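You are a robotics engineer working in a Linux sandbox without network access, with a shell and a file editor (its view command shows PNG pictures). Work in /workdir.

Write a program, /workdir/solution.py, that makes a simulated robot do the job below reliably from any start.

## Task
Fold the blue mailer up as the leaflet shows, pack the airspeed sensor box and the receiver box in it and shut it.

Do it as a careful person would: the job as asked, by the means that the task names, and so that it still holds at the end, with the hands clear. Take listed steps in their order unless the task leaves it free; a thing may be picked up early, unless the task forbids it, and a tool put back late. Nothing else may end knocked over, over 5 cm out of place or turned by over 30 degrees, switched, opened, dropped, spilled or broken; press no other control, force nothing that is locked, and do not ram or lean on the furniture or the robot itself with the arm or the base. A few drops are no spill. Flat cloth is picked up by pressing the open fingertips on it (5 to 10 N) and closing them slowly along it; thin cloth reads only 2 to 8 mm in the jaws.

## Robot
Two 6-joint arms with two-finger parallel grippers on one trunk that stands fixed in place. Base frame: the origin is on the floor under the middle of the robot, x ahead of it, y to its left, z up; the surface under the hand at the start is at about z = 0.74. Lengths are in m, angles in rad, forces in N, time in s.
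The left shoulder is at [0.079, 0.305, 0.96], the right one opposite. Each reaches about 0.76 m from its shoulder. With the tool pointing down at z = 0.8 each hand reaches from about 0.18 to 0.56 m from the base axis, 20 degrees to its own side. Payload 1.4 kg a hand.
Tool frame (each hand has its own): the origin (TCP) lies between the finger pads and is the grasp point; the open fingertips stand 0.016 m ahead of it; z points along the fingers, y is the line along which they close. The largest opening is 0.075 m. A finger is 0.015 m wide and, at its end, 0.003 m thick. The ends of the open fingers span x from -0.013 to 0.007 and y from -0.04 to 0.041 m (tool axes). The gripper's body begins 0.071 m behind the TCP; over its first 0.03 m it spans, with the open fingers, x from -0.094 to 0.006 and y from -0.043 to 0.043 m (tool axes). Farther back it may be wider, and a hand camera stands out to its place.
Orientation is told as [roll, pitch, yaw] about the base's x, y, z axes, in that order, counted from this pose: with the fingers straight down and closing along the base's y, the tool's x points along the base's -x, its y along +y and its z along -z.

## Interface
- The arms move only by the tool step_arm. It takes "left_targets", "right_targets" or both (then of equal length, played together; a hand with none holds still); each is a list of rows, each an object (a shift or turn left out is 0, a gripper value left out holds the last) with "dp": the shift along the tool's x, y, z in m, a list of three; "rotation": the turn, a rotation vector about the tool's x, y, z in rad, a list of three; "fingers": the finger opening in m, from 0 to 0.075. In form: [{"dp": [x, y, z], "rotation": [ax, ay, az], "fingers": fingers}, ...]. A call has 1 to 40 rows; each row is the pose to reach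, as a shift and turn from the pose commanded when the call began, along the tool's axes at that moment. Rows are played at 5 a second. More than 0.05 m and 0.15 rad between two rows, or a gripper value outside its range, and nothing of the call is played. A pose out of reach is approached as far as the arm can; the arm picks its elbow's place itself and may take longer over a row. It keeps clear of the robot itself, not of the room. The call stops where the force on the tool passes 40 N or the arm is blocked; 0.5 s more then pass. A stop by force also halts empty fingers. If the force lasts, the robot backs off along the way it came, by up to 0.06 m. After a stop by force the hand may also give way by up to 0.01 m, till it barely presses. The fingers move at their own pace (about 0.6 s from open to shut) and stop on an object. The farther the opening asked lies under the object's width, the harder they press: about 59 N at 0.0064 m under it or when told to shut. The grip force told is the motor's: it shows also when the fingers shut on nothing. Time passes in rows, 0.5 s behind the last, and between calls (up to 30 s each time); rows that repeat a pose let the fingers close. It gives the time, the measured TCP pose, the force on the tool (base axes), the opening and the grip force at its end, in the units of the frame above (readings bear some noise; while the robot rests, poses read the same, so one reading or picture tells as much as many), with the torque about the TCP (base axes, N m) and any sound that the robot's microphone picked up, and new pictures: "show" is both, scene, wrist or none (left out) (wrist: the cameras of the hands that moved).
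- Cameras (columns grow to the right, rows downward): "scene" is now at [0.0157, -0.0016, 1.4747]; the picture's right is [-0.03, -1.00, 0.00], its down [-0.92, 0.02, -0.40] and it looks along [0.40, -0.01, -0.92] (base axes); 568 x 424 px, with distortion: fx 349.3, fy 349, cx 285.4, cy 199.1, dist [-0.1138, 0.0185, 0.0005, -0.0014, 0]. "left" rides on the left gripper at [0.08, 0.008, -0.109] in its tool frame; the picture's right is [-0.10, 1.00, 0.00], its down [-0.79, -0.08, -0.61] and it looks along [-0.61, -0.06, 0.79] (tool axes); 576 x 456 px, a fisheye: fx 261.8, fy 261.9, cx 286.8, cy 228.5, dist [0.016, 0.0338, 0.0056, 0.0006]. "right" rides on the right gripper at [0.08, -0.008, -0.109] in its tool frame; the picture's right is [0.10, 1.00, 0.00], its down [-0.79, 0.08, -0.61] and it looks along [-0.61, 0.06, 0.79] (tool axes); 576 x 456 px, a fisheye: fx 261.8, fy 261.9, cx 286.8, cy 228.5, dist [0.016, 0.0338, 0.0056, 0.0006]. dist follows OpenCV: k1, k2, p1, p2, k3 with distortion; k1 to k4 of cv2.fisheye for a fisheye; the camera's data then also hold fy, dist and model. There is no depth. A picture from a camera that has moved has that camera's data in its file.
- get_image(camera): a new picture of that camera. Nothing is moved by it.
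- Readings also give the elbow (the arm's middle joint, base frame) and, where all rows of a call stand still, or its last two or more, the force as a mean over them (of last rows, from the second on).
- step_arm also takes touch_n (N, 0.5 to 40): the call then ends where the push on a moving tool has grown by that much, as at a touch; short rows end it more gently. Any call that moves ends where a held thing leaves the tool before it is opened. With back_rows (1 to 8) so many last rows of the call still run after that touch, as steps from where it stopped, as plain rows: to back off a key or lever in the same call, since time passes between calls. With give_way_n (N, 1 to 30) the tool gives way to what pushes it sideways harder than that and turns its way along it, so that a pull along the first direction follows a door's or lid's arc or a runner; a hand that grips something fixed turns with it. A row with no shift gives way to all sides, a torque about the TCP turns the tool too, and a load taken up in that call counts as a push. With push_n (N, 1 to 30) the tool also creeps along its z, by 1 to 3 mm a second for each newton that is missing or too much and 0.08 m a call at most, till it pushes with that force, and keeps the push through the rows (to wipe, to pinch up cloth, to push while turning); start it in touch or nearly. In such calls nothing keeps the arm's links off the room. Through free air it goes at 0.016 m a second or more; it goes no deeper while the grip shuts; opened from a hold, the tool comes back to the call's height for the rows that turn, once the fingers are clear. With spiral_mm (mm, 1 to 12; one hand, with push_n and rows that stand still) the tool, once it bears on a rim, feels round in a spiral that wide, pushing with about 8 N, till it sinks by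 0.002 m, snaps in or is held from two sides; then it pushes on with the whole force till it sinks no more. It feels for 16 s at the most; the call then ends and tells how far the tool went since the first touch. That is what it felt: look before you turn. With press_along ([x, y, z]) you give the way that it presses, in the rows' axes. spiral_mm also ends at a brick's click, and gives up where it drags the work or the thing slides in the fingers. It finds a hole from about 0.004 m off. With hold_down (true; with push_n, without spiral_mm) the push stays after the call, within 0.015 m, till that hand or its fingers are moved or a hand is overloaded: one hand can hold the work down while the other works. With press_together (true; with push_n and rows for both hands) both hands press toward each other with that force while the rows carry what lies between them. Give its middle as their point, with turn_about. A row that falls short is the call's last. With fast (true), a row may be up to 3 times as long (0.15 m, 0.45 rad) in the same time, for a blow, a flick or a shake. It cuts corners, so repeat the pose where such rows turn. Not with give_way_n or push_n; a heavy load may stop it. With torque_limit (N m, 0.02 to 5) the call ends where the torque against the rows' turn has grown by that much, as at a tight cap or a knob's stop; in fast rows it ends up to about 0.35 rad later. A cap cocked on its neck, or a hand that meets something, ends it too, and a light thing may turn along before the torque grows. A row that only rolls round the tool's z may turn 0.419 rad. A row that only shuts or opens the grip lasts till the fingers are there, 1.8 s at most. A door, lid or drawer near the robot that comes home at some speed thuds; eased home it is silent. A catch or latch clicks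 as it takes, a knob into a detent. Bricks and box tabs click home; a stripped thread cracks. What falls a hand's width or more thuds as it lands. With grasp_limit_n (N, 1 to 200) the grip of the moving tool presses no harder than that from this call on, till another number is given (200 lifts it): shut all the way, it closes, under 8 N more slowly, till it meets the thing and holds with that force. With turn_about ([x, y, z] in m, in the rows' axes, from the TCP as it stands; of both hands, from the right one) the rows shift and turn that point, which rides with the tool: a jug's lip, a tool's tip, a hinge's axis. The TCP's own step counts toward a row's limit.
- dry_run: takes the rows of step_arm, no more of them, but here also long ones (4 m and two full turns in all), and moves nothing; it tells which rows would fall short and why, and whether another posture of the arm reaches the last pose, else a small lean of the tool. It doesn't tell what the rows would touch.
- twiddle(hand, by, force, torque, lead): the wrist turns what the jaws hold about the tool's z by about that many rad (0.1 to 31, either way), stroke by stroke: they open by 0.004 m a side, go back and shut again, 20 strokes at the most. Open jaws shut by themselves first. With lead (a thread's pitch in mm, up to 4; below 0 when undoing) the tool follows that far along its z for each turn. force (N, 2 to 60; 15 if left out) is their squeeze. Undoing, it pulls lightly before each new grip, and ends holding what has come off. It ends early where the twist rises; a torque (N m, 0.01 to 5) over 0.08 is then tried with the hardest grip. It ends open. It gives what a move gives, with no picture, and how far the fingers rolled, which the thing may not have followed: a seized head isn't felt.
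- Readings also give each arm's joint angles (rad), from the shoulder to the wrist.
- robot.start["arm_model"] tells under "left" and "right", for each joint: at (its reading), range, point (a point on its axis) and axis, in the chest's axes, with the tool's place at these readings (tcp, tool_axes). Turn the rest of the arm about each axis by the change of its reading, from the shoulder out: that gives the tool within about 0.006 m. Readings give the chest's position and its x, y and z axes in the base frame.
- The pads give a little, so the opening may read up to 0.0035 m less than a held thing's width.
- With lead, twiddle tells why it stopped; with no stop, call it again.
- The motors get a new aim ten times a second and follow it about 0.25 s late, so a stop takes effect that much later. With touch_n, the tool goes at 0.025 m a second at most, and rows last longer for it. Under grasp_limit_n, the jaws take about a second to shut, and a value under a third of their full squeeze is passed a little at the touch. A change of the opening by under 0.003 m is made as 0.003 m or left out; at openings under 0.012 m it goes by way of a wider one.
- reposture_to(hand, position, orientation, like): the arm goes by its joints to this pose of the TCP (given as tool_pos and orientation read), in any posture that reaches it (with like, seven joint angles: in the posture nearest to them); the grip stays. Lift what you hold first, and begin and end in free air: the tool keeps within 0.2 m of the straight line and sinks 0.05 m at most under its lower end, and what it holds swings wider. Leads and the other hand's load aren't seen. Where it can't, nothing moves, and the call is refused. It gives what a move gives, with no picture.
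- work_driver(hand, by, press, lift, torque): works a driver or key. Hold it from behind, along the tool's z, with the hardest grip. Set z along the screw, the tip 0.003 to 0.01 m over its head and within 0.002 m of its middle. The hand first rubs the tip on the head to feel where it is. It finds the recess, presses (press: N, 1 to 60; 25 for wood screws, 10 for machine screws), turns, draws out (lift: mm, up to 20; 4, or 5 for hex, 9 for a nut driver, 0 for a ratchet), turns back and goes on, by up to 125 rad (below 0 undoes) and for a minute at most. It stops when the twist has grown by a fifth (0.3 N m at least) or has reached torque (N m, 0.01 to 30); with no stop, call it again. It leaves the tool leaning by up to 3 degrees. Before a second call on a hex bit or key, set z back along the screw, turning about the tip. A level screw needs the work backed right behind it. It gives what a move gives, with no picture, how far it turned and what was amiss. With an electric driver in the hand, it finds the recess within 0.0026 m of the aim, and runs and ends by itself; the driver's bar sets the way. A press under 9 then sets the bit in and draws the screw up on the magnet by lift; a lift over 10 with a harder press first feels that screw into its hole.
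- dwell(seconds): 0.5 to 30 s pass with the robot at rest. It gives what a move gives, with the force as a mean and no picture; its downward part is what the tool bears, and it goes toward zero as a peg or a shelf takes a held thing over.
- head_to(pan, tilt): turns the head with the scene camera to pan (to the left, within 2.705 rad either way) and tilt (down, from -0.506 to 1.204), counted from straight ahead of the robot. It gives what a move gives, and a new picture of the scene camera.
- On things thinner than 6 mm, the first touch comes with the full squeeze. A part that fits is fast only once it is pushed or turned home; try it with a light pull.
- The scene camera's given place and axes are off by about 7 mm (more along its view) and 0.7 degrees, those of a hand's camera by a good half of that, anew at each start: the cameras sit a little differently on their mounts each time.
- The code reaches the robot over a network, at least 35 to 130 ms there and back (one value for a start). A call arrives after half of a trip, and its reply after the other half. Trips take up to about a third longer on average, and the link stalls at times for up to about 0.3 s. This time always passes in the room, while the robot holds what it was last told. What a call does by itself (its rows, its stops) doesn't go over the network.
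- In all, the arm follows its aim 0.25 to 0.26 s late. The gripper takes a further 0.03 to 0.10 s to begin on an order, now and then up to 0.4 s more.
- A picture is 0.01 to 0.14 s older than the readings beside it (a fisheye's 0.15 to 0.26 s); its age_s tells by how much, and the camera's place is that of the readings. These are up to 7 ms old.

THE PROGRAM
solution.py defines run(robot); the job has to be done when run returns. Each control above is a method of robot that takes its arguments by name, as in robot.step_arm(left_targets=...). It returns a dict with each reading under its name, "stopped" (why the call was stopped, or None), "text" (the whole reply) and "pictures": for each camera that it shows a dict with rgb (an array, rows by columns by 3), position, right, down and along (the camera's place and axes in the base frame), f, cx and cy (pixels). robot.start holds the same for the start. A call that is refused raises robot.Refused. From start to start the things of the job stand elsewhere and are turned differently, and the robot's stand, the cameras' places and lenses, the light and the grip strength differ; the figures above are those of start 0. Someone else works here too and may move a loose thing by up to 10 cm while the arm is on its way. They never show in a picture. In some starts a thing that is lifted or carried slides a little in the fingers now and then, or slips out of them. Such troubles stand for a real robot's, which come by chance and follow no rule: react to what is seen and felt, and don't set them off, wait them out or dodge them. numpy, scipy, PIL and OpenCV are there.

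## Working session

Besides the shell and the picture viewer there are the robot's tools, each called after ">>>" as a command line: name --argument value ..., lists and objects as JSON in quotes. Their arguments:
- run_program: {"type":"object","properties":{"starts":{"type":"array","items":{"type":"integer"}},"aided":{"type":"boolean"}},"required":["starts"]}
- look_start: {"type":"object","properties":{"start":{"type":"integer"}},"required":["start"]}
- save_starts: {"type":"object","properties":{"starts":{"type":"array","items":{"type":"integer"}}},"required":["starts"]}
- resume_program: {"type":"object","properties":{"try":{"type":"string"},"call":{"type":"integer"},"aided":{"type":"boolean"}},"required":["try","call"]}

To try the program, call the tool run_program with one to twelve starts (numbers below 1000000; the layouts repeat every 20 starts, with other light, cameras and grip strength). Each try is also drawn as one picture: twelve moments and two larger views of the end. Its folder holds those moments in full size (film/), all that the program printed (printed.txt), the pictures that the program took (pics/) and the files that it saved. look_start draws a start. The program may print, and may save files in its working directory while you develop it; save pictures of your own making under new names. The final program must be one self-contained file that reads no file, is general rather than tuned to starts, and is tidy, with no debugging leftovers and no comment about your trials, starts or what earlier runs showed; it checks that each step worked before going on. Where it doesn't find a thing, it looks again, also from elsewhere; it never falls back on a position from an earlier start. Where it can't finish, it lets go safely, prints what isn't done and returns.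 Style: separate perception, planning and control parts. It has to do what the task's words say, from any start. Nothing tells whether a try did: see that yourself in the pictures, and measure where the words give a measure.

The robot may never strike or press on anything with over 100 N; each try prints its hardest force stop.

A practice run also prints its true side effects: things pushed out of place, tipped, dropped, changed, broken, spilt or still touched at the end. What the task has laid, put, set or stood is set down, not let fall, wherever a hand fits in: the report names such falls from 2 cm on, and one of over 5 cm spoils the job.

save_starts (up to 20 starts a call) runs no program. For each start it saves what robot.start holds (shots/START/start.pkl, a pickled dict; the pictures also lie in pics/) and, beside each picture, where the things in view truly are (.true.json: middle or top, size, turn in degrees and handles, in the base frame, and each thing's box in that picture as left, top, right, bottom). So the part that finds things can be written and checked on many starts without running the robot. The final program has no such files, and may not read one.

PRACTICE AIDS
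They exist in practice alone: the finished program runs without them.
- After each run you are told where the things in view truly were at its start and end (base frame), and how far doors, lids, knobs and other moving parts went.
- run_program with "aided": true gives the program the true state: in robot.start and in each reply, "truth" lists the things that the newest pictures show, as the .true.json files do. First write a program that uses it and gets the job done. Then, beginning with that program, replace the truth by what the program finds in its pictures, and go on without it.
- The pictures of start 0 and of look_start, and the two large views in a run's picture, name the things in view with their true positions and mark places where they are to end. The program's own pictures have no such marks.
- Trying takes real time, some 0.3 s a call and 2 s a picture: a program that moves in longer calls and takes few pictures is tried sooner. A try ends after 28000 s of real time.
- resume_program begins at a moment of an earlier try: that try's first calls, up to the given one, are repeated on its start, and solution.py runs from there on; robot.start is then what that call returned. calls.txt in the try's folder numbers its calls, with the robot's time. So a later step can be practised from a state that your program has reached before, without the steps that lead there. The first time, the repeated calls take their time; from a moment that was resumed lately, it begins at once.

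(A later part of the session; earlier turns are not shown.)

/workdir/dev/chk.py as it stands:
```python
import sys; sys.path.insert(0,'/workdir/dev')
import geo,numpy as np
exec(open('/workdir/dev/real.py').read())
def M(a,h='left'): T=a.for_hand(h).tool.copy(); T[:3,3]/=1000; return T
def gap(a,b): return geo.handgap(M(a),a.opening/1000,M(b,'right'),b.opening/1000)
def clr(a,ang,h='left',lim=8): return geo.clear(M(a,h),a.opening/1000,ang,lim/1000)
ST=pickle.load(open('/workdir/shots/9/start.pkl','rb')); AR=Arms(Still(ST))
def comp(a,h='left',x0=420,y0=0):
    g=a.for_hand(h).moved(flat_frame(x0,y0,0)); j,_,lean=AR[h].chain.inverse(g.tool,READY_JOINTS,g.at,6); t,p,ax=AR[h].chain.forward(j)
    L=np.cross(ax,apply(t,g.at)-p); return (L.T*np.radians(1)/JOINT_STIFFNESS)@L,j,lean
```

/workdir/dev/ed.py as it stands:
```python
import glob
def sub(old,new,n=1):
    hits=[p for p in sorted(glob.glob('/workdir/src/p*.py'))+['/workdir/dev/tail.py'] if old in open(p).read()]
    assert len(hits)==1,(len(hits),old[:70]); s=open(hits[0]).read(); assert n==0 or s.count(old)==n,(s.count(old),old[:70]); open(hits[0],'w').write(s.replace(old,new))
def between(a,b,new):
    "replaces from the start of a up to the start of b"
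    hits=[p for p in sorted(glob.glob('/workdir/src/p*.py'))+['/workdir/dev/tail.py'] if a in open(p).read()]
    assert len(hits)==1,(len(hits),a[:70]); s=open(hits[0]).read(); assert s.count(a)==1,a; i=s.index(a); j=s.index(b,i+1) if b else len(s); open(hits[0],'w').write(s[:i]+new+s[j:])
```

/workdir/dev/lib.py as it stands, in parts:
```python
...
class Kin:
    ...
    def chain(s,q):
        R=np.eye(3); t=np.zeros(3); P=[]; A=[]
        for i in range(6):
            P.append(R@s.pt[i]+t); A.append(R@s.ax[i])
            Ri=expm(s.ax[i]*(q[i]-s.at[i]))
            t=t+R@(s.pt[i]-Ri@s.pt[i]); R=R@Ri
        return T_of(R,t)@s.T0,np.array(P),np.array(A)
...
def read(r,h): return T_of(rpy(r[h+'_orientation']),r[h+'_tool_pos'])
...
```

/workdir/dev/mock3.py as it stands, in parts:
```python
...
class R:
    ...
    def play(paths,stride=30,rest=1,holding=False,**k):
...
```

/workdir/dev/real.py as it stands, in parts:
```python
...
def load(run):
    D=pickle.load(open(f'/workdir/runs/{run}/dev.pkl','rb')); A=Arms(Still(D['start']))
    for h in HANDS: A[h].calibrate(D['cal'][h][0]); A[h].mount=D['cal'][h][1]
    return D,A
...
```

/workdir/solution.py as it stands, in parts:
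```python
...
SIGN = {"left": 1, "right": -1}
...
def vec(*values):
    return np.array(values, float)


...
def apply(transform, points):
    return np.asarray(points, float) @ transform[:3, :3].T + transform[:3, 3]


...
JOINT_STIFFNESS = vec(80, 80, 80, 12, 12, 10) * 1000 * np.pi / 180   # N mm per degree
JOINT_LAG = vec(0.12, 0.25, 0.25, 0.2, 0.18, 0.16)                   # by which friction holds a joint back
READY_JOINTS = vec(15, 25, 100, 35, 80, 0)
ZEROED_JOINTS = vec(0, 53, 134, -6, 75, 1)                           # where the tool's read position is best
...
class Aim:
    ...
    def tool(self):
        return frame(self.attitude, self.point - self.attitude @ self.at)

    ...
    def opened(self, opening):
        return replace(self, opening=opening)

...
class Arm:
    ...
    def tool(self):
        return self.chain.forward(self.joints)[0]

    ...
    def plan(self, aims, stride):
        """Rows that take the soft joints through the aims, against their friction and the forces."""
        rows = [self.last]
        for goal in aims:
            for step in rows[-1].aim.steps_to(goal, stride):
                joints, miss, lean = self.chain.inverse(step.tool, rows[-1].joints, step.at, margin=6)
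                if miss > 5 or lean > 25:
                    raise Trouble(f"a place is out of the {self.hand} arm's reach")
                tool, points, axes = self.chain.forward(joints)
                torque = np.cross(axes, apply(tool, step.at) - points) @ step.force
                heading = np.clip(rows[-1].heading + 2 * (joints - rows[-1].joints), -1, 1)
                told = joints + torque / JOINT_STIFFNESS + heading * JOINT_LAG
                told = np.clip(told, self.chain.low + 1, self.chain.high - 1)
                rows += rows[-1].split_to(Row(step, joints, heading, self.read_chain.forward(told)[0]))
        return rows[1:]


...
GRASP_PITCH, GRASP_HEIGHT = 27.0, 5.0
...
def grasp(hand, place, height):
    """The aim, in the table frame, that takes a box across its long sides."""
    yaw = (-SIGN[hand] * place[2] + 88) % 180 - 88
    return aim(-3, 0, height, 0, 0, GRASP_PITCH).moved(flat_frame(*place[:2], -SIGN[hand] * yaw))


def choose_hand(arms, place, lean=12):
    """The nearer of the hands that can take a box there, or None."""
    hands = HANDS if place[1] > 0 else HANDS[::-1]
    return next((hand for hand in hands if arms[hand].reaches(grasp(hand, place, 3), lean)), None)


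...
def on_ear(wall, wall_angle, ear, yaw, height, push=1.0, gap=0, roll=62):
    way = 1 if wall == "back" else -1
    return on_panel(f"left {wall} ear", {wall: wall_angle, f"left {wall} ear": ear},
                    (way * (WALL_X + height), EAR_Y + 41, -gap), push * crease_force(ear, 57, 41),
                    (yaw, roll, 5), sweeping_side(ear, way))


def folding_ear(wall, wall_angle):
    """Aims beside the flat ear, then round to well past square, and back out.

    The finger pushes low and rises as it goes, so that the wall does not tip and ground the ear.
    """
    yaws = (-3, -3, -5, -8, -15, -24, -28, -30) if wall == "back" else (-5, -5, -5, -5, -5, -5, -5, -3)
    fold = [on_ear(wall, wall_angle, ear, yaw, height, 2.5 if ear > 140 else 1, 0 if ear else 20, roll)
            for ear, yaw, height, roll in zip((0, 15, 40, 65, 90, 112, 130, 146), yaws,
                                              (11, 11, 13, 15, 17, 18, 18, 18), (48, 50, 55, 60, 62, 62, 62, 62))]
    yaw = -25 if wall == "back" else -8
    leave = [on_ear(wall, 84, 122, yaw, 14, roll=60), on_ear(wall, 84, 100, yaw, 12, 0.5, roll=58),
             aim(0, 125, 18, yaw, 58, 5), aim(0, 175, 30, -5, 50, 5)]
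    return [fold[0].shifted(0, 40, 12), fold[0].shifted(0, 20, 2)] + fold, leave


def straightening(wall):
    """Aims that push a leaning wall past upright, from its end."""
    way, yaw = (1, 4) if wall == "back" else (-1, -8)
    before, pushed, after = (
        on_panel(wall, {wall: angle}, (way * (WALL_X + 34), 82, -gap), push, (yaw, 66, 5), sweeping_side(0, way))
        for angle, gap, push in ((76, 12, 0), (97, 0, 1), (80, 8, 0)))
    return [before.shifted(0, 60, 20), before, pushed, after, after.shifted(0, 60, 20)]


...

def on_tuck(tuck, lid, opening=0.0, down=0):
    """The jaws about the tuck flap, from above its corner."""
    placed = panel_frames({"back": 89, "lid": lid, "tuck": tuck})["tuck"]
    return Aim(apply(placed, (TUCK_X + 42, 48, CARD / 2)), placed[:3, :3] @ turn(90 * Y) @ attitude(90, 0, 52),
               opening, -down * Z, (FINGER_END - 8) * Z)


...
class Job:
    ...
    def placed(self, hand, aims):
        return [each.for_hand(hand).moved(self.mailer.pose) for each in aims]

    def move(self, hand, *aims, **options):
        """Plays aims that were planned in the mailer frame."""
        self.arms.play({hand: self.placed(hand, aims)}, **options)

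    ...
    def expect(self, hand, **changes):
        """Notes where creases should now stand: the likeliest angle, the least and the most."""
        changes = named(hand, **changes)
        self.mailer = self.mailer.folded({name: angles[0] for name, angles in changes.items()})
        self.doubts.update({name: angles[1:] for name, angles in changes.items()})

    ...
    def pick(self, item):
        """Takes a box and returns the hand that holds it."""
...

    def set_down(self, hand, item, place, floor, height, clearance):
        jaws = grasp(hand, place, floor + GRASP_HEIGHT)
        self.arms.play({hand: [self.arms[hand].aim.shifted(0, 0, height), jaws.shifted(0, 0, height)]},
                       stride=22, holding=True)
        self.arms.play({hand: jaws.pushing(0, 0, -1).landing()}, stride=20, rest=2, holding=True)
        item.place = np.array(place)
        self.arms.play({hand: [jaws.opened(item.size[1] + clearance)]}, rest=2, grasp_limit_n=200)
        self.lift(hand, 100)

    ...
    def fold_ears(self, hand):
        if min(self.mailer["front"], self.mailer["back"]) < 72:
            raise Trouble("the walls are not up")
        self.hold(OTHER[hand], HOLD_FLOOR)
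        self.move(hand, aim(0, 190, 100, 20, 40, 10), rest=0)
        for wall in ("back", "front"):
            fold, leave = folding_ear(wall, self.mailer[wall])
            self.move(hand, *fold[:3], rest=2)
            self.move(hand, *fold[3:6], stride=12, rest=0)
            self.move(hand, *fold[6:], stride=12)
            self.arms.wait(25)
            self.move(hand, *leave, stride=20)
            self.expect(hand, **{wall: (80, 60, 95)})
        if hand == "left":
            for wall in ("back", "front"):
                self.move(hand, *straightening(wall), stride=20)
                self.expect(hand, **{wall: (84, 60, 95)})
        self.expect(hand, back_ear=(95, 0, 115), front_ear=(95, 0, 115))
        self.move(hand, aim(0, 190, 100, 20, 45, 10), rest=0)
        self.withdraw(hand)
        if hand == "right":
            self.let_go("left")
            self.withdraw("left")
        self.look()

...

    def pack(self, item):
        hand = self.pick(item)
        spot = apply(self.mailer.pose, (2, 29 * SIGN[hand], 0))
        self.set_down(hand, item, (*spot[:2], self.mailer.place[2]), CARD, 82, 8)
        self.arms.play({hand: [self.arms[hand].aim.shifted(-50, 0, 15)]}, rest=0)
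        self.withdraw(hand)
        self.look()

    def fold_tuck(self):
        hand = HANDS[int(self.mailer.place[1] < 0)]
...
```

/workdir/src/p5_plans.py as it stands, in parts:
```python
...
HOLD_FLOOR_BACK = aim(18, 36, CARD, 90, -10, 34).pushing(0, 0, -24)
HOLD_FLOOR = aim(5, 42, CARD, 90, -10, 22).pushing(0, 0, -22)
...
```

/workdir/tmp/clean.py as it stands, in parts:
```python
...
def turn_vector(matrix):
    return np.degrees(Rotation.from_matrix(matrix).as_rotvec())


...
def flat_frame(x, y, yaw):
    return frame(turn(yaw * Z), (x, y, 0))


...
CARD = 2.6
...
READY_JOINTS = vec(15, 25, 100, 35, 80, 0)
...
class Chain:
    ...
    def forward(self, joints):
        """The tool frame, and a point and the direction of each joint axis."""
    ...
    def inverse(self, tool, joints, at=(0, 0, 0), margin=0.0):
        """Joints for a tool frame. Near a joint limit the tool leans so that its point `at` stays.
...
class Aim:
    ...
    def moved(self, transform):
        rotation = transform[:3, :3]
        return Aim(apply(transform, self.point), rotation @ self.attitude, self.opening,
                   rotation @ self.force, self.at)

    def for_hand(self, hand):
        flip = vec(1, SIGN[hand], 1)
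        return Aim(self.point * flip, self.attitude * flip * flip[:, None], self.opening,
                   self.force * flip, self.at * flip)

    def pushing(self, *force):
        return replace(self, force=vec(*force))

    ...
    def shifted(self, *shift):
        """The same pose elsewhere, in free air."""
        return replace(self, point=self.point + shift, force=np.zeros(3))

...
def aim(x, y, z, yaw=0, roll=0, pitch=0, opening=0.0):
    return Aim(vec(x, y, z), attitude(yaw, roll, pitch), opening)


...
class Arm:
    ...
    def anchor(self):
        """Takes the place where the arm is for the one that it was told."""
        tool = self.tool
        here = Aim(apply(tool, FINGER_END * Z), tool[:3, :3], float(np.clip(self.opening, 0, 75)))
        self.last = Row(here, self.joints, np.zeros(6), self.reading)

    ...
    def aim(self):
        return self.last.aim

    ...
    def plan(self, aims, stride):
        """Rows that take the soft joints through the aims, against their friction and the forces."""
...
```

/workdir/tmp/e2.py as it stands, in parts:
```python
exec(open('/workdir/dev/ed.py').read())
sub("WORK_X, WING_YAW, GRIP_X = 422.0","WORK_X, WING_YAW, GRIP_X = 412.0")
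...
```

>>> run_program --starts '[0,2,7,12]' --aided true

```text
start 0: the program ran to its end; ended at 215 s after 113 calls; force stops 0; side effects: spares is still touched; picture: runs/083_start0/film.png
truly, at the start (base frame, m): blue mailer middle [0.315, -0.169, 0.741], turned -75.0 degrees; airspeed sensor box middle [0.493, 0.107, 0.749], turned -1.0 degrees; blue mailer inside top [0.319, -0.168, 0.743], turned -75.0 degrees; receiver box middle [0.515, -0.366, 0.749], turned -86.0 degrees; spruce stringer middle [0.367, 0.372, 0.758], turned 0.0 degrees; carbon tube middle [0.367, 0.412, 0.759], turned 0.0 degrees; leading edge strip middle [0.367, 0.325, 0.765], turned 0.0 degrees; strip holder middle [0.367, 0.33, 0.75], turned -90.0 degrees; trailing edge strip middle [0.367, 0.262, 0.76], turned 0.0 degrees; battery pack middle [0.357, -0.515, 0.75], turned -86.0 degrees; clamp bar middle [0.337, -0.665, 0.746], turned -90.0 degrees; blue mailer right front ear middle [0.262, -0.303, 0.741], turned to -0.0 degrees (shut 90.0, open 0.0); blue mailer right inner wall middle [0.367, -0.356, 0.741], turned to 0.0 degrees (shut 90.0, open 0.0); blue mailer right wall top middle [0.358, -0.323, 0.741], turned to 0.0 degrees (shut 90.0, open 0.0); autopilot middle [0.462, -0.515, 0.748], turned -180.0 degrees; blue mailer right outer wall middle [0.348, -0.29, 0.741], turned to -0.0 degrees (shut 90.0, open 0.0)
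truly, at the end (base frame, m): blue mailer middle [0.415, -0.095, 0.741], turned -91.0 degrees; airspeed sensor box middle [0.541, 0.115, 0.749], turned 0.0 degrees; blue mailer inside top [0.419, -0.095, 0.743], turned -91.0 degrees; receiver box middle [0.515, -0.366, 0.749], turned -86.0 degrees; blue mailer back wall middle [0.475, -0.096, 0.773], turned to 83.4 degrees (shut 90.0, open 0.0); blue mailer left back ear middle [0.478, 0.019, 0.771], turned to -0.9 degrees (shut 90.0, open 0.0); blue mailer left outer wall middle [0.418, 0.03, 0.742], turned to 0.1 degrees (shut 90.0, open 0.0); blue mailer front wall middle [0.332, -0.092, 0.758], turned to 32.0 degrees (shut 90.0, open 0.0); blue mailer left wall top middle [0.419, 0.065, 0.742], turned to -0.0 degrees (shut 90.0, open 0.0); blue mailer lid middle [0.484, -0.096, 0.859], turned to 1.0 degrees (shut 90.0, open 0.0); blue mailer left front ear middle [0.336, 0.022, 0.758], turned to 0.1 degrees (shut 90.0, open 0.0); blue mailer left lid wing middle [0.486, 0.009, 0.859], turned to 2.2 degrees (shut 90.0, open 0.0); blue mailer right front ear middle [0.33, -0.207, 0.758], turned to 0.6 degrees (shut 90.0, open 0.0); blue mailer left inner wall middle [0.42, 0.1, 0.742], turned to -0.0 degrees (shut 90.0, open 0.0); blue mailer right lid wing middle [0.481, -0.202, 0.859], turned to 0.1 degrees (shut 90.0, open 0.0); blue mailer right back ear middle [0.472, -0.211, 0.771], turned to -0.9 degrees (shut 90.0, open 0.0)
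truly, parts that move: blue mailer right front ear turns from 90 (shut) to 0 (open) degrees: -0 at the start, -0 to 0.6 on the way, 0.6 at the end; blue mailer right inner wall turns from 90 (shut) to 0 (open) degrees: 0 at the start, 0 to 3 on the way, 0.1 at the end; blue mailer right wall top turns from 90 (shut) to 0 (open) degrees: 0 at the start, -0.2 to 2.1 on the way, -0.1 at the end; blue mailer right outer wall turns from 90 (shut) to 0 (open) degrees: -0 at the start, -5.6 to 2.2 on the way, -0.1 at the end; blue mailer back wall turns from 90 (shut) to 0 (open) degrees: -0 at the start, -0 to 83.9 on the way, 83.4 at the end; blue mailer front wall turns from 90 (shut) to 0 (open) degrees: 0 at the start, 0 to 67.9 on the way, 32 at the end; blue mailer right back ear turns from 90 (shut) to 0 (open) degrees: 0 at the start, -14.1 to 0.1 on the way, -0.9 at the end; blue mailer left outer wall turns from 90 (shut) to 0 (open) degrees: -0 at the start, -0 to 1.5 on the way, 0.1 at the end
0 survey @0 t0
   [ 316.  -168.3   15.1] [268. -88.   5.] [array([496., 106.,  -3.]), array([ 515.5, -367. ,   96. ])]
1 arrange @33 t41
2 pry_wing @53 t78
  look 63 [268.9 -86.6   4.4] lW=9 
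3 raise_back_wall @64 t98
4 tilt_floor @77 t122
  look 80 [423.9 -90.3  -2.2] lW=13 F=2 L=11 B=57 
  look 90 [416.1 -96.8  -2.8] L=8 B=52 
5 fold_back_wall @90 t146
  look 92 [418.4 -93.3  -2.3]   PLACE-ERR[-2.9 -3.5 -0.2]
  look 109 [412.2 -92.2  -1.5] lW=2 B=84 
6 fold_front_wall @109 t206
  !! 113 ['stops so far: 1', 'stopped in row 15 (left hand): the arm was blocked (hand on something outside); the commanded pose is now the ']
FAILED 113 Trouble('stopped in row 15 (left hand): the arm was blocked (hand on something outside); the commanded pose is now the measured one')

start 2: the program ran to its end; ended at 348 s after 148 calls; force stops 0; side effects: none; picture: runs/083_start2/film.png
truly, at the start (base frame, m): blue mailer middle [0.246, 0.1, 0.741], turned -67.0 degrees; airspeed sensor box middle [0.509, 0.387, 0.749], turned 153.0 degrees; blue mailer inside top [0.249, 0.102, 0.743], turned -67.0 degrees; receiver box middle [0.483, -0.153, 0.749], turned 66.0 degrees; clamp bar middle [0.287, -0.465, 0.746], turned -90.0 degrees; satellite antenna middle [0.502, -0.315, 0.773], turned -90.0 degrees; autopilot middle [0.412, -0.315, 0.748], turned -180.0 degrees; battery pack middle [0.307, -0.315, 0.75], turned -86.0 degrees; antenna holder middle [0.502, -0.315, 0.75], turned -90.0 degrees; blue mailer left back ear middle [0.28, 0.24, 0.741], turned to 0.0 degrees (shut 90.0, open 0.0); blue mailer left lid wing middle [0.365, 0.265, 0.741], turned to 0.0 degrees (shut 90.0, open 0.0); peg strip middle [0.287, -0.615, 0.749], turned -90.0 degrees; blue mailer back wall middle [0.327, 0.134, 0.741], turned to -0.0 degrees (shut 90.0, open 0.0); blue mailer lid middle [0.406, 0.168, 0.741], turned to -0.0 degrees (shut 90.0, open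 0.0); blue mailer left outer wall middle [0.197, 0.215, 0.741], turned to -0.0 degrees (shut 90.0, open 0.0); blue mailer left wall top middle [0.183, 0.247, 0.741], turned to 0.0 degrees (shut 90.0, open 0.0)
truly, at the end (base frame, m): blue mailer middle [0.421, 0.066, 0.741], turned -87.0 degrees; airspeed sensor box middle [0.509, 0.387, 0.749], turned 153.0 degrees; blue mailer inside top [0.425, 0.066, 0.743], turned -87.0 degrees; receiver box middle [0.531, -0.153, 0.749], turned 90.0 degrees; blue mailer left front ear middle [0.35, 0.177, 0.77], turned to -0.9 degrees (shut 90.0, open 0.0); blue mailer right front ear middle [0.384, -0.023, 0.777], turned to 96.7 degrees (shut 90.0, open 0.0); blue mailer left wall top middle [0.413, 0.225, 0.742], turned to -0.0 degrees (shut 90.0, open 0.0); blue mailer left inner wall middle [0.411, 0.259, 0.742], turned to 0.0 degrees (shut 90.0, open 0.0); blue mailer right wall top middle [0.428, -0.094, 0.742], turned to 0.1 degrees (shut 90.0, open 0.0); blue mailer right inner wall middle [0.43, -0.128, 0.742], turned to 0.2 degrees (shut 90.0, open 0.0); blue mailer left outer wall middle [0.414, 0.19, 0.742], turned to 0.0 degrees (shut 90.0, open 0.0); blue mailer right outer wall middle [0.427, -0.059, 0.741], turned to -0.0 degrees (shut 90.0, open 0.0); blue mailer left lid wing middle [0.51, 0.175, 0.854], turned to 6.5 degrees (shut 90.0, open 0.0); blue mailer right back ear middle [0.468, -0.024, 0.778], turned to 86.7 degrees (shut 90.0, open 0.0); blue mailer right lid wing middle [0.522, -0.035, 0.853], turned to 0.1 degrees (shut 90.0, open 0.0); blue mailer left back ear middle [0.482, 0.184, 0.77], turned to -0.9 degrees (shut 90.0, open 0.0)
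truly, parts that move: blue mailer left back ear turns from 90 (shut) to 0 (open) degrees: 0 at the start, -11.9 to 0.1 on the way, -0.9 at the end; blue mailer left lid wing turns from 90 (shut) to 0 (open) degrees: 0 at the start, -1.8 to 41.7 on the way, 6.5 at the end; blue mailer back wall turns from 90 (shut) to 0 (open) degrees: -0 at the start, -0 to 82.9 on the way, 69.6 at the end; blue mailer lid turns from 90 (shut) to 0 (open) degrees: -0 at the start, -2.9 to 11.2 on the way, 1.1 at the end; blue mailer left outer wall turns from 90 (shut) to 0 (open) degrees: -0 at the start, -0 to 1.7 on the way, 0 at the end; blue mailer left wall top turns from 90 (shut) to 0 (open) degrees: 0 at the start, 0 to 0 on the way, -0 at the end; blue mailer right inner wall turns from 90 (shut) to 0 (open) degrees: 0 at the start, 0 to 2.9 on the way, 0.2 at the end; blue mailer right wall top turns from 90 (shut) to 0 (open) degrees: 0 at the start, -0.1 to 1.7 on the way, 0.1 at the end
0 survey @0 t0
   [245.5  99.6  23.2] [268.  66.   5.] [array([510. , 392. , 150.8]), array([ 484. , -151. ,   67.8])]
1 arrange @33 t39
2 pry_wing @48 t67
  look 58 [267.3  63.6   8.5] lW=12 
3 raise_back_wall @59 t86
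4 tilt_floor @72 t111
  look 75 [430.2  63.1   0.2] lW=11 F=2 L=11 B=58  PLACE-ERR[-2.4  5.5 -0.2]
  look 85 [425.1  65.7   1.3] L=8 B=54 
5 fold_back_wall @85 t134
  look 104 [417.7  66.6   2.9] lW=6 B=84 
6 fold_front_wall @104 t194
  look 127 [418.5  67.1   3.1] B=83 F=84 
7 fold_ears right @127 t257
  look 148 [417.6  66.8   3. ] rFE=97 rBE=87 B=70 F=74  ERR rFE=-7
8 fold_ears left @148 t347
FAILED 148 Trouble('the walls are not up')

start 7: the program ran to its end; ended at 341 s after 144 calls; force stops 0; side effects: none; picture: runs/083_start7/film.png
truly, at the start (base frame, m): blue mailer middle [0.422, 0.048, 0.741], turned -83.0 degrees; airspeed sensor box middle [0.621, 0.273, 0.749], turned 85.0 degrees; blue mailer inside top [0.426, 0.048, 0.743], turned -83.0 degrees; receiver box middle [0.667, -0.115, 0.749], turned 167.0 degrees; blue mailer right front ear middle [0.349, -0.077, 0.741], turned to -0.0 degrees (shut 90.0, open 0.0); blue mailer right wall top middle [0.441, -0.111, 0.741], turned to 0.0 degrees (shut 90.0, open 0.0); blue mailer right outer wall middle [0.436, -0.076, 0.741], turned to -0.0 degrees (shut 90.0, open 0.0); blue mailer right inner wall middle [0.445, -0.145, 0.741], turned to 0.0 degrees (shut 90.0, open 0.0); blue mailer front wall middle [0.335, 0.037, 0.741], turned to 0.0 degrees (shut 90.0, open 0.0); leading edge strip middle [0.467, 0.475, 0.765], turned 0.0 degrees; spruce stringer middle [0.467, 0.522, 0.758], turned 0.0 degrees; trailing edge strip middle [0.467, 0.412, 0.76], turned 0.0 degrees; strip holder middle [0.467, 0.48, 0.75], turned -90.0 degrees; carbon tube middle [0.467, 0.562, 0.759], turned 0.0 degrees; blue mailer right back ear middle [0.521, -0.056, 0.741], turned to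 0.0 degrees (shut 90.0, open 0.0); blue mailer back wall middle [0.509, 0.058, 0.741], turned to -0.0 degrees (shut 90.0, open 0.0)
truly, at the end (base frame, m): blue mailer middle [0.418, 0.02, 0.741], turned -89.0 degrees; airspeed sensor box middle [0.621, 0.273, 0.749], turned 85.0 degrees; blue mailer inside top [0.422, 0.02, 0.743], turned -89.0 degrees; receiver box middle [0.667, -0.115, 0.749], turned 167.0 degrees; blue mailer left front ear middle [0.351, 0.134, 0.77], turned to -1.1 degrees (shut 90.0, open 0.0); blue mailer right front ear middle [0.378, -0.068, 0.777], turned to 96.6 degrees (shut 90.0, open 0.0); blue mailer left wall top middle [0.416, 0.18, 0.742], turned to 0.0 degrees (shut 90.0, open 0.0); blue mailer right wall top middle [0.42, -0.14, 0.742], turned to -0.1 degrees (shut 90.0, open 0.0); blue mailer left inner wall middle [0.415, 0.214, 0.742], turned to -0.0 degrees (shut 90.0, open 0.0); blue mailer right inner wall middle [0.421, -0.174, 0.742], turned to 0.1 degrees (shut 90.0, open 0.0); blue mailer left outer wall middle [0.416, 0.145, 0.742], turned to 0.0 degrees (shut 90.0, open 0.0); blue mailer right outer wall middle [0.42, -0.105, 0.742], turned to 0.0 degrees (shut 90.0, open 0.0); blue mailer right back ear middle [0.463, -0.071, 0.779], turned to 85.7 degrees (shut 90.0, open 0.0); blue mailer left lid wing middle [0.513, 0.126, 0.853], turned to 1.0 degrees (shut 90.0, open 0.0); blue mailer right lid wing middle [0.516, -0.084, 0.853], turned to 0.1 degrees (shut 90.0, open 0.0); blue mailer left back ear middle [0.484, 0.136, 0.77], turned to -1.0 degrees (shut 90.0, open 0.0)
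truly, parts that move: blue mailer right front ear turns from 90 (shut) to 0 (open) degrees: -0 at the start, -11.5 to 160.9 on the way, 96.6 at the end; blue mailer right wall top turns from 90 (shut) to 0 (open) degrees: 0 at the start, -0.1 to 2.2 on the way, -0.1 at the end; blue mailer right outer wall turns from 90 (shut) to 0 (open) degrees: -0 at the start, -8 to 1.4 on the way, 0 at the end; blue mailer right inner wall turns from 90 (shut) to 0 (open) degrees: 0 at the start, 0 to 3.7 on the way, 0.1 at the end; blue mailer front wall turns from 90 (shut) to 0 (open) degrees: 0 at the start, 0 to 140.4 on the way, 73.7 at the end; blue mailer right back ear turns from 90 (shut) to 0 (open) degrees: 0 at the start, -12.8 to 143.5 on the way, 85.7 at the end; blue mailer back wall turns from 90 (shut) to 0 (open) degrees: -0 at the start, -0 to 83.5 on the way, 69.4 at the end; blue mailer left front ear turns from 90 (shut) to 0 (open) degrees: -0 at the start, -11.5 to 0.1 on the way, -1.1 at the end
0 survey @0 t0
   [421.5  47.2   6.8] [290.  18.   5.] [array([624., 272.,  80.]), array([ 668. , -114. ,  166.2])]
1 arrange @33 t40
2 pry_wing @44 t59
  look 54 [283.7  15.8   5.5] lW=10 
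3 raise_back_wall @55 t78
4 tilt_floor @68 t103
  look 71 [424.2  20.3  -2. ] lW=13 F=2 L=12 B=56 
  look 81 [422.4  18.   -0.7] L=8 B=52 
5 fold_back_wall @81 t125
  look 100 [416.6  19.8   0.7] lW=1 B=84 
6 fold_front_wall @100 t186
  look 123 [417.3  19.2   0.9] B=82 F=84 
7 fold_ears right @123 t250
  look 144 [416.2  19.4   0.9] rFE=97 rBE=86 B=69 F=73  ERR rFE=-6
8 fold_ears left @144 t341
FAILED 144 Trouble('the walls are not up')

start 12: the program ran to its end; ended at 387 s after 172 calls; force stops 0; side effects: none; picture: runs/083_start12/film.png
truly, at the start (base frame, m): blue mailer middle [0.314, -0.046, 0.741], turned -128.0 degrees; airspeed sensor box middle [0.536, 0.044, 0.749], turned 97.0 degrees; blue mailer inside top [0.317, -0.048, 0.743], turned -128.0 degrees; receiver box middle [0.479, -0.325, 0.749], turned -4.0 degrees; leading edge strip middle [0.367, 0.375, 0.765], turned 0.0 degrees; spruce stringer middle [0.367, 0.422, 0.758], turned 0.0 degrees; carbon tube middle [0.367, 0.462, 0.759], turned 0.0 degrees; strip holder middle [0.367, 0.38, 0.75], turned -90.0 degrees; trailing edge strip middle [0.367, 0.312, 0.76], turned 0.0 degrees; blue mailer right back ear middle [0.313, -0.19, 0.741], turned to 0.0 degrees (shut 90.0, open 0.0); blue mailer right lid wing middle [0.389, -0.236, 0.741], turned to 0.0 degrees (shut 90.0, open 0.0); blue mailer right wall top middle [0.217, -0.172, 0.741], turned to 0.0 degrees (shut 90.0, open 0.0); blue mailer right outer wall middle [0.238, -0.145, 0.741], turned to -0.0 degrees (shut 90.0, open 0.0); blue mailer right inner wall middle [0.196, -0.199, 0.741], turned to 0.0 degrees (shut 90.0, open 0.0); blue mailer back wall middle [0.384, -0.099, 0.741], turned to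 -0.0 degrees (shut 90.0, open 0.0); blue mailer lid middle [0.452, -0.152, 0.741], turned to -0.0 degrees (shut 90.0, open 0.0)
truly, at the end (base frame, m): blue mailer middle [0.414, -0.042, 0.741], turned -87.0 degrees; airspeed sensor box middle [0.579, 0.112, 0.749], turned 90.0 degrees; blue mailer inside top [0.418, -0.042, 0.743], turned -87.0 degrees; receiver box middle [0.503, -0.325, 0.749], turned -2.0 degrees; blue mailer left front ear middle [0.34, 0.068, 0.77], turned to -8.2 degrees (shut 90.0, open 0.0); blue mailer right front ear middle [0.38, -0.131, 0.776], turned to 98.6 degrees (shut 90.0, open 0.0); blue mailer right wall top middle [0.423, -0.202, 0.742], turned to -0.1 degrees (shut 90.0, open 0.0); blue mailer right inner wall middle [0.425, -0.236, 0.742], turned to 0.2 degrees (shut 90.0, open 0.0); blue mailer left wall top middle [0.404, 0.117, 0.742], turned to 0.0 degrees (shut 90.0, open 0.0); blue mailer left inner wall middle [0.402, 0.151, 0.742], turned to -0.0 degrees (shut 90.0, open 0.0); blue mailer right outer wall middle [0.421, -0.167, 0.742], turned to 0.0 degrees (shut 90.0, open 0.0); blue mailer left outer wall middle [0.406, 0.082, 0.742], turned to 0.0 degrees (shut 90.0, open 0.0); blue mailer right back ear middle [0.461, -0.132, 0.778], turned to 84.7 degrees (shut 90.0, open 0.0); blue mailer right lid wing middle [0.512, -0.142, 0.854], turned to 0.1 degrees (shut 90.0, open 0.0); blue mailer left lid wing middle [0.5, 0.068, 0.854], turned to -0.2 degrees (shut 90.0, open 0.0); blue mailer left back ear middle [0.473, 0.076, 0.77], turned to -1.0 degrees (shut 90.0, open 0.0)
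truly, parts that move: blue mailer right back ear turns from 90 (shut) to 0 (open) degrees: 0 at the start, -12.6 to 141.9 on the way, 84.7 at the end; blue mailer right lid wing turns from 90 (shut) to 0 (open) degrees: 0 at the start, 0 to 0.1 on the way, 0.1 at the end; blue mailer right wall top turns from 90 (shut) to 0 (open) degrees: 0 at the start, -0.2 to 2.3 on the way, -0.1 at the end; blue mailer right outer wall turns from 90 (shut) to 0 (open) degrees: -0 at the start, -8.3 to 1.9 on the way, 0 at the end; blue mailer right inner wall turns from 90 (shut) to 0 (open) degrees: 0 at the start, 0 to 3.8 on the way, 0.2 at the end; blue mailer back wall turns from 90 (shut) to 0 (open) degrees: -0 at the start, -0 to 83.4 on the way, 71.9 at the end; blue mailer lid turns from 90 (shut) to 0 (open) degrees: -0 at the start, -2.4 to 10.9 on the way, 1.1 at the end; blue mailer left front ear turns from 90 (shut) to 0 (open) degrees: -0 at the start, -20.4 to 0.2 on the way, -8.2 at the end
0 survey @0 t0
   [315.8 -45.5 -37.3] [268. -40.   5.] [array([539.5,  44. ,  94.8]), array([ 484.5, -325.5,  174.5])]
1 arrange @33 t37
2 pry_wing @72 t110
  look 82 [266.7 -33.1   2.7] lW=8 
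3 raise_back_wall @83 t128
4 tilt_floor @96 t152
  look 99 [427.9 -41.2  -0.3] lW=12 F=2 L=11 B=58 
  look 109 [419.9 -44.8   0.8] L=8 B=53 
5 fold_back_wall @109 t175
  look 128 [412.3 -42.    3.2] lW=-0 B=84 
6 fold_front_wall @128 t234
  look 130 [414.1 -41.1   3.1]   PLACE-ERR[ 6.8 -3.  -1.1]
  look 151 [413.7 -42.2   3.7] B=82 F=85  ERR rFE=8 lFE=8
7 fold_ears right @151 t297
  look 172 [412.2 -42.3   3.6] rFE=99 rBE=85 B=71 F=77 
8 fold_ears left @172 t387
FAILED 172 Trouble('the walls are not up')
```

```bash
cd /workdir; python dev/tr.py 083_start0 100 114; python dev/tr.py 083_start7 123 144; python dev/tr.py 083_start12 151 172; tail -5 runs/083_start0/calls.txt | cut -c1-300
```

```text
-- fold_back_wall
100 t160 l[437 6 48] m[-7 0 -1] f[0 -0 -5] w2 | (413 -93 -0.7) tilt1 rI=2 lW=-6 rO=-4 lBE=-1 L=1
101 t161 l[429 6 39] m[-8 -0 -3] f[0 0 -10] F[2 -1 -11] w2 |  tilt1 lW=-5 rBE=-4 lBE=-5
103 t194 l[481 4 64] m[-2 -3 5] w2 | (415 -93 -1.4) tilt2 rI=0 rP=-0 rO=2 rBE=-1 lBE=-1
104 t196 l[481 4 64] m[-1 -1 2] w50 |   lW=2 rO=-0 B=84
105 t201 l[446 106 130] m[1 1 1] w50 |   
106 t203 r[411 -278 110] m[-0 -1 1] w0 |   
107 t206 l[355 74 140] m[-0 0 -0] w75 r[342 -255 140] m[-1 -0 -0] w75 |   
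-- fold_front_wall
110 t210 l[431 -57 103] m[1 -1 3] w0 |   F=32
112 t211 l[436 -59 28] m[-1 0 2] w0 |   
-- fold_ears right
124 t253 l[422 61 103] m[3 -1 0] w0 |   
126 t254 l[421 58 28] m[-0 -0 -1] w0 |   
127 t258 l[421 58 5] m[-5 3 -4] f[0 0 -22] w0 |   
128 t260 r[419 -174 100] m[-0 2 -0] w0 |   
129 t262 r[497 -114 9] m[-1 1 -0] w0 |   
130 t264 r[440 -92 21] m[1 -1 -1] f[-0 1 0] w0 |   rBE=63
131 t267 r[453 -40 22] m[10 1 8] f[3 2 -0] F[1 1 -1] w0 |   rBE=142 B=70 L=1
133 t296 r[419 -159 30] m[1 0 1] w0 |   rBE=86
134 t298 r[340 -116 10] m[-1 0 0] w0 |   
135 t300 r[397 -92 20] m[-1 -1 -1] f[0 1 0] w0 |   rFE=57 F=85
136 t302 r[383 -41 22] m[-10 2 -2] f[-3 2 -0] w0 |   rFE=159 F=74
138 t330 r[419 -159 30] m[0 -1 1] w0 |   rFE=97
139 t332 r[419 -174 100] m[1 -0 2] w0 |   
140 t334 r[349 -149 140] m[0 1 -0] w75 |   
141 t338 l[421 58 110] m[1 -0 1] w0 |   
142 t341 l[345 180 140] m[-1 -1 0] w75 |   
-- fold_ears right
152 t300 l[416 -0 103] m[-0 1 -0] w0 |   
154 t302 l[416 -2 28] m[-1 1 -1] w0 |   
155 t305 l[416 -2 5] m[-6 4 -5] f[0 0 -22] w0 |   
156 t307 r[425 -234 100] m[-1 -1 3] w0 |   
157 t309 r[500 -170 10] m[0 1 -1] w0 |   
158 t311 r[442 -151 21] m[2 -2 -2] f[-0 1 0] w0 |   rBE=64
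159 t314 r[452 -99 22] m[7 0 5] f[3 2 -0] w0 |   rBE=141 B=72
161 t343 r[424 -219 30] m[1 1 1] w0 |   rBE=85
162 t345 r[343 -180 11] m[-1 1 -1] w0 |   
163 t347 r[399 -154 19] m[-1 -0 -0] f[0 1 0] w0 |   rFE=60 F=87
164 t349 r[383 -103 21] m[-11 4 -0] f[-3 2 -0] F[-1 0 -0] w0 |   rFE=164 F=77
166 t377 r[424 -219 30] m[-1 -0 -0] w0 |   rFE=99
167 t378 r[425 -234 100] m[-1 1 -1] w0 |   
168 t381 r[354 -214 140] m[2 0 -1] w75 |   
169 t384 l[416 -2 110] m[1 1 -2] w0 |   
170 t387 l[333 116 140] m[-2 1 -1] w75 |   
109 206.5 s get_image
110 209.5 s step_arm
111 209.6 s get_image
112 210.9 s step_arm
113 215.1 s step_arm
```

View /workdir/runs/083_start0/film.png

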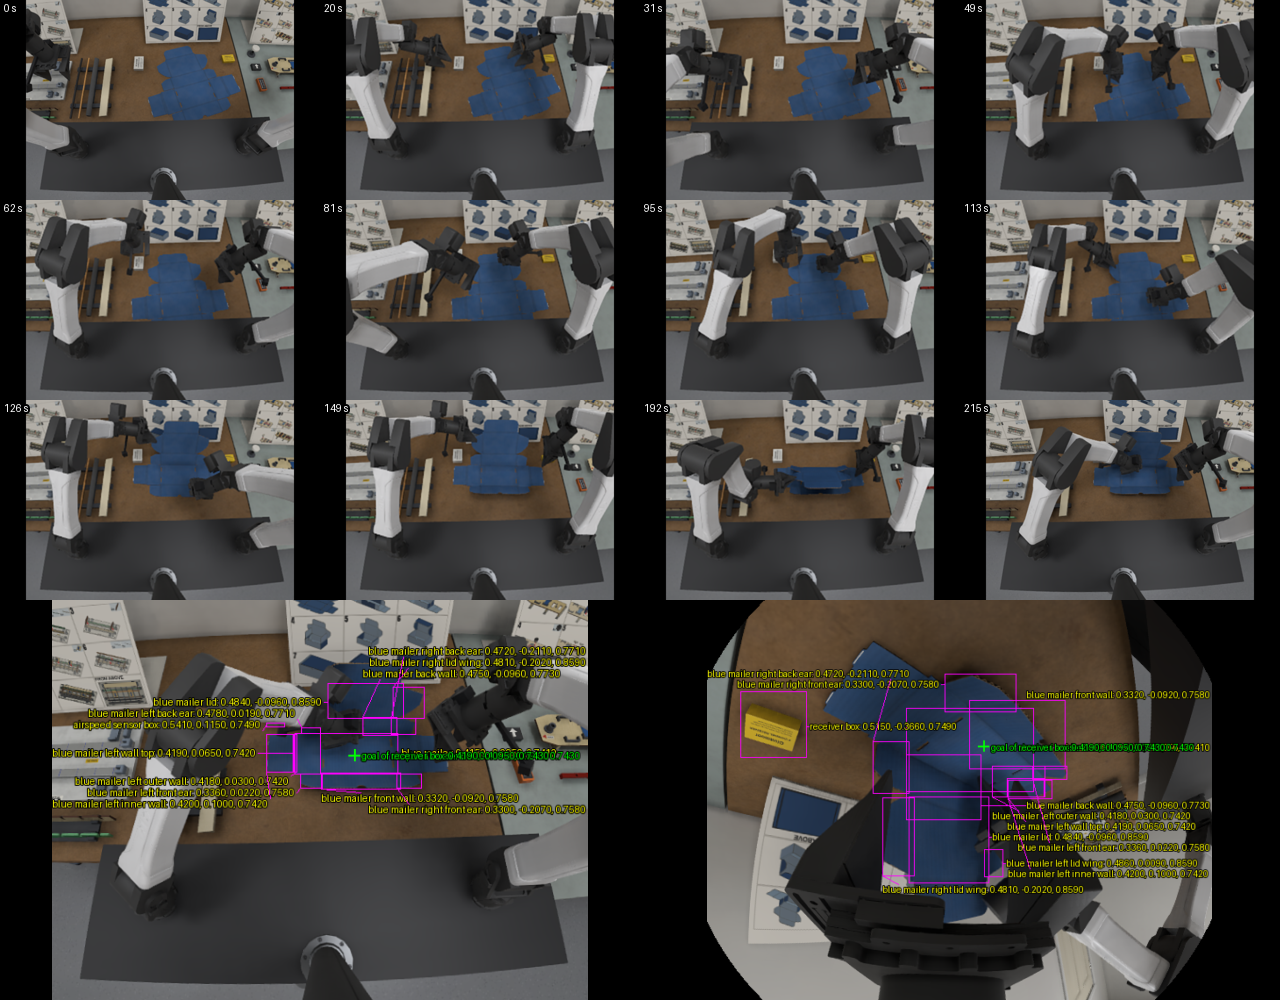

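```bash
cd /workdir; cat > tmp/c2.py <<'EOF'
exec(open('/workdir/dev/real.py').read())
for run,place,holds in (('083_start0',(412.2,-92.2,-1.5),None),('081_start0',(424,-92,-1.5),None),('083_start12',(414,-41,3),None),('083_start2',(417,66,3),None)):
    D,A=load(run)
    for nm,h,a in (('FB','left',HOLD_FLOOR_BACK),('FBold','left',aim(22, 36, CARD, 90, -8, 34).pushing(0, 0, -24)),('F','left',HOLD_FLOOR),('F','right',HOLD_FLOOR)):
        arm=A[h]; g=a.for_hand(h).moved(flat_frame(*place)); arm.last.joints=READY_JOINTS
        j=arm.chain.inverse(g.tool,READY_JOINTS,g.at,6)[0]; arm.joints=j; arm.reading=arm.read_chain.forward(j)[0]; arm.anchor(); arm.last.aim=g.shifted(0,0,0)
        r=arm.plan([g],30)[-1]; d=inv(arm.read_chain.forward(r.joints)[0])@r.command
        told=arm.read_chain.inverse(r.command,j)[0]
        print(run,nm,h,round(norm(d[:3,3])),round(norm(turn_vector(d[:3,:3])),1),(told-j).round(1),j.round())
EOF
python tmp/c2.py; grep -l blocked runs/*/printed.txt | head -20; grep -h blocked runs/*/printed.txt | cut -c1-200 | head -20
```

```text
083_start0 FB left 155 25.9 [-0.   8.7  5.2 11.5  3.3  1.1] [ 40.  50.  91.  12.  71. -48.]
083_start0 FBold left 152 25.1 [-0.   8.7  5.2 10.7  3.8  0.8] [ 39.  52.  87.  16.  70. -48.]
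083_start0 F left 122 19.8 [ 0.   7.7  4.5  7.4 -0.1  1. ] [ 44.  52.  84.  25.  82. -46.]
083_start0 F right 93 16.2 [0.  5.5 3.6 6.8 1.  1. ] [ 25.  28. 126.   2.  74. -64.]
081_start0 FB left 157 26.0 [-0.   8.8  5.2 11.4  3.4  1.1] [ 39.  52.  88.  15.  70. -49.]
081_start0 FBold left 154 25.3 [-0.   8.9  5.2 10.6  3.9  0.8] [ 38.  53.  84.  18.  69. -49.]
081_start0 F left 125 19.9 [ 0.   7.9  4.5  7.3 -0.   1. ] [ 43.  53.  81.  27.  81. -47.]
081_start0 F right 95 16.4 [0.  5.7 3.7 6.8 1.1 1. ] [ 24.  29. 123.   3.  74. -65.]
083_start12 FB left 143 24.7 [ 0.   7.7  4.8 11.6  3.2  1.1] [ 35.  41. 109.  -1.  67. -48.]
083_start12 FBold left 139 23.9 [ 0.   7.7  4.8 10.8  3.7  0.8] [ 34.  42. 106.   3.  65. -48.]
083_start12 F left 112 18.6 [ 0.   6.9  4.1  7.4 -0.2  1. ] [ 40.  41. 103.  12.  78. -46.]
083_start12 F right 102 17.8 [0.  6.7 4.  6.8 1.1 1. ] [ 28.  41. 104.  23.  74. -66.]
083_start2 FB left 122 21.9 [0.  6.9 4.3 9.7 4.9 1. ] [ 21.  35. 118.   2.  62. -67.]
083_start2 FBold left 118 21.0 [0.  6.9 4.2 8.8 5.3 0.8] [ 21.  37. 115.   6.  61. -68.]
083_start2 F left 99 17.2 [0.  6.1 3.8 7.  0.8 1. ] [ 27.  35. 116.  10.  75. -64.]
083_start2 F right 119 19.2 [0.  7.3 4.3 7.3 0.1 1. ] [ 42.  47.  93.  18.  80. -51.]
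runs/083_start0/printed.txt
  !! 113 ['stops so far: 1', 'stopped in row 15 (left hand): the arm was blocked (hand on something outside); the commanded pose is now the ']
FAILED 113 Trouble('stopped in row 15 (left hand): the arm was blocked (hand on something outside); the commanded pose is now the measured one') 
```

```bash
cd /workdir; cat > tmp/e3.py <<'EOF'
exec(open('/workdir/dev/ed.py').read())
sub('''                told = joints + torque / JOINT_STIFFNESS + heading * JOINT_LAG
                told = np.clip(told, self.chain.low + 1, self.chain.high - 1)
''','''                lead = torque / JOINT_STIFFNESS
                lead /= max(1, norm(np.radians(lead) @ np.cross(axes, tool[:3, 3] - points)) / MOST_LEAD[0],
                            norm(lead @ axes) / MOST_LEAD[1])
                told = np.clip(joints + lead + heading * JOINT_LAG, self.chain.low + 1, self.chain.high - 1)
''')
sub('''READY_JOINTS = vec(''','''MOST_LEAD = 140.0, 23.5                                              # of command over tool, lest it count as blocked
READY_JOINTS = vec(''')
sub('''    fold = [on_ear(wall, wall_angle, ear, yaw, height, 2.5 if ear > 140 else 1, 0 if ear else 20, roll)
            for ear, yaw, height, roll in zip((0, 15, 40, 65, 90, 112, 130, 146), yaws,
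                                              (11, 11, 13, 15, 17, 18, 18, 18), (48, 50, 55, 60, 62, 62, 62, 62))]
    yaw = -25 if wall == "back" else -8
    leave = [on_ear(wall, 84, 122, yaw, 14, roll=60), on_ear(wall, 84, 100, yaw, 12, 0.5, roll=58),''',
'''    fold = [on_ear(wall, np.interp(ear, [90, 150], [wall_angle, 72]), ear, yaw, height, 1, 0 if ear else 20, roll)
            for ear, yaw, height, roll in zip((0, 15, 40, 65, 90, 112, 133, 157 if wall == "back" else 153), yaws,
                                              (11, 11, 13, 14, 15, 14, 13, 13), (48, 50, 55, 60, 62, 62, 62, 62))]
    yaw = -25 if wall == "back" else -8
    leave = [on_ear(wall, 74, 122, yaw, 10, roll=60), on_ear(wall, 74, 100, yaw, 8, 0.5, roll=58),''')
sub('''self.mailer["back"]) < 72:''','''self.mailer["back"]) < 62:''')
sub('''self.expect(hand, **{wall: (80, 60, 95)})''','''self.expect(hand, **{wall: (72, 55, 95)})''')
sub('''for angle, gap, push in ((76, 12, 0), (97, 0, 1), (80, 8, 0)))''','''for angle, gap, push in ((69, 12, 0), (97, 0, 1), (80, 8, 0)))''')
sub('''def on_tuck(tuck''','''def beside_mailer(x, y=250):
    return aim(x, y, 95, 0, 0, GRASP_PITCH)


def on_tuck(tuck''')
between('''    def set_down(self''','''        self.arms.play({hand: jaws.pushing''','''    def set_down(self, hand, item, place, floor, height, clearance, way=()):
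        jaws = grasp(hand, place, floor + GRASP_HEIGHT)
        self.arms.play({hand: [self.arms[hand].aim.shifted(0, 0, height), *way, jaws.shifted(0, 0, height)]},
                       stride=22, holding=True)
''')
between('''    def pack(self''','''        self.arms.play({hand: [self.arms[hand].aim.shifted(-50''','''    def pack(self, item):
        hand = choose_hand(self.arms, item.place)
        passage = beside_mailer(min(item.place[0] - self.mailer.place[0], 130))
        self.move(hand, passage.opened(75), rest=0)
        self.pick(item)
        spot = apply(self.mailer.pose, (-3, 29 * SIGN[hand], 0))
        self.set_down(hand, item, (*spot[:2], self.mailer.place[2]), CARD, 86, 8,
                      self.placed(hand, [passage, beside_mailer(-70, 170), beside_mailer(-70, 29)]))
''')
sub('''self.arms[hand].aim.shifted(-50, 0, 15)''','''self.arms[hand].aim.shifted(-70, 0, 15)''')
EOF
python tmp/e3.py; python dev/mock3.py -100,70; cat > tmp/c1.py <<'EOF'
exec(open('/workdir/dev/chk.py').read())
ang={'F':88,'B':88,'lO':90,'lP':80,'lI':99,'rO':90,'rP':80,'rI':99,'lBE':90,'lFE':90,'rBE':90,'rFE':90,'lW':96,'rW':96}
for x,z in ((-70,95),(-40,95),(-6,95),(-6,50),(-6,7.6),(-12,7.6),(-6,107),(-76,122)):
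    for o in (44,56): print(x,z,o,clr(aim(x,29,z,0,0,27,o),ang,lim=12))
EOF
python tmp/c1.py; grep -n "grasp\|pack" runs/07[1-6]*/solution.py | head
```

```text
-100.0 13 fold_wing ['left'] {'gap': (12, 'fin+', 'body')} 
-100.0 14 fold_wing ['right'] {'gap': (12, 'body', 'tip+')} 
-100.0 17 fold_tuck [] {'lean': (7, 'r')} 
time 718
70.0 5 fold_back_wall [] {'lean': (7, 'l')} 
70.0 13 fold_wing ['left'] {'gap': (12, 'fin+', 'body')} 
70.0 14 fold_wing ['right'] {'gap': (12, 'body', 'tip+')} 
70.0 17 fold_tuck [] {'lean': (7, 'l')} 
time 718
-70 95 44 
-70 95 56 
-40 95 44 
-40 95 56 
-6 95 44 fin+/lW:11 root+/T:11
-6 95 56 fin+/lW:5 root+/T:11
-6 50 44 root+/lW:1 body/lW:3 fin+/lW:5 root+/L:10 root-/L:10
-6 50 56 root+/lW:-4 fin+/lW:1 body/lW:3 root+/L:10 root-/L:10
-6 7.6 44 root+/lW:2 body/lW:3 fin+/lW:6 root+/L:9 root-/L:9
-6 7.6 56 root+/lW:-4 fin+/lW:2 body/lW:3 root+/lP:6 root+/lI:6
-12 7.6 44 root+/lW:2 body/lW:3 fin+/lW:6 root+/F:8 root-/F:8
-12 7.6 56 root+/lW:-4 body/lW:3 fin+/lW:5 root+/lP:6 root+/lI:6
-6 107 44 root+/T:12
-6 107 56 fin+/lW:8 root+/T:12
-76 122 44 
-76 122 56 
runs/074_start9/solution.py:10:        g.do(left=[tentw(h,15,122,F=(0,0,-2))],hold=4,grasp_limit_n=8,show='both'); rp(g,h,'pinch',k)
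runs/075_start9/solution.py:7:        g.do(left=[P(h,-40,90,270,90,-20,35,f=0.06),W(w.p+[0,0,0.04],w.R,at=w.at),w],grasp_limit_n=200); rp(g,h,'at',k)
```

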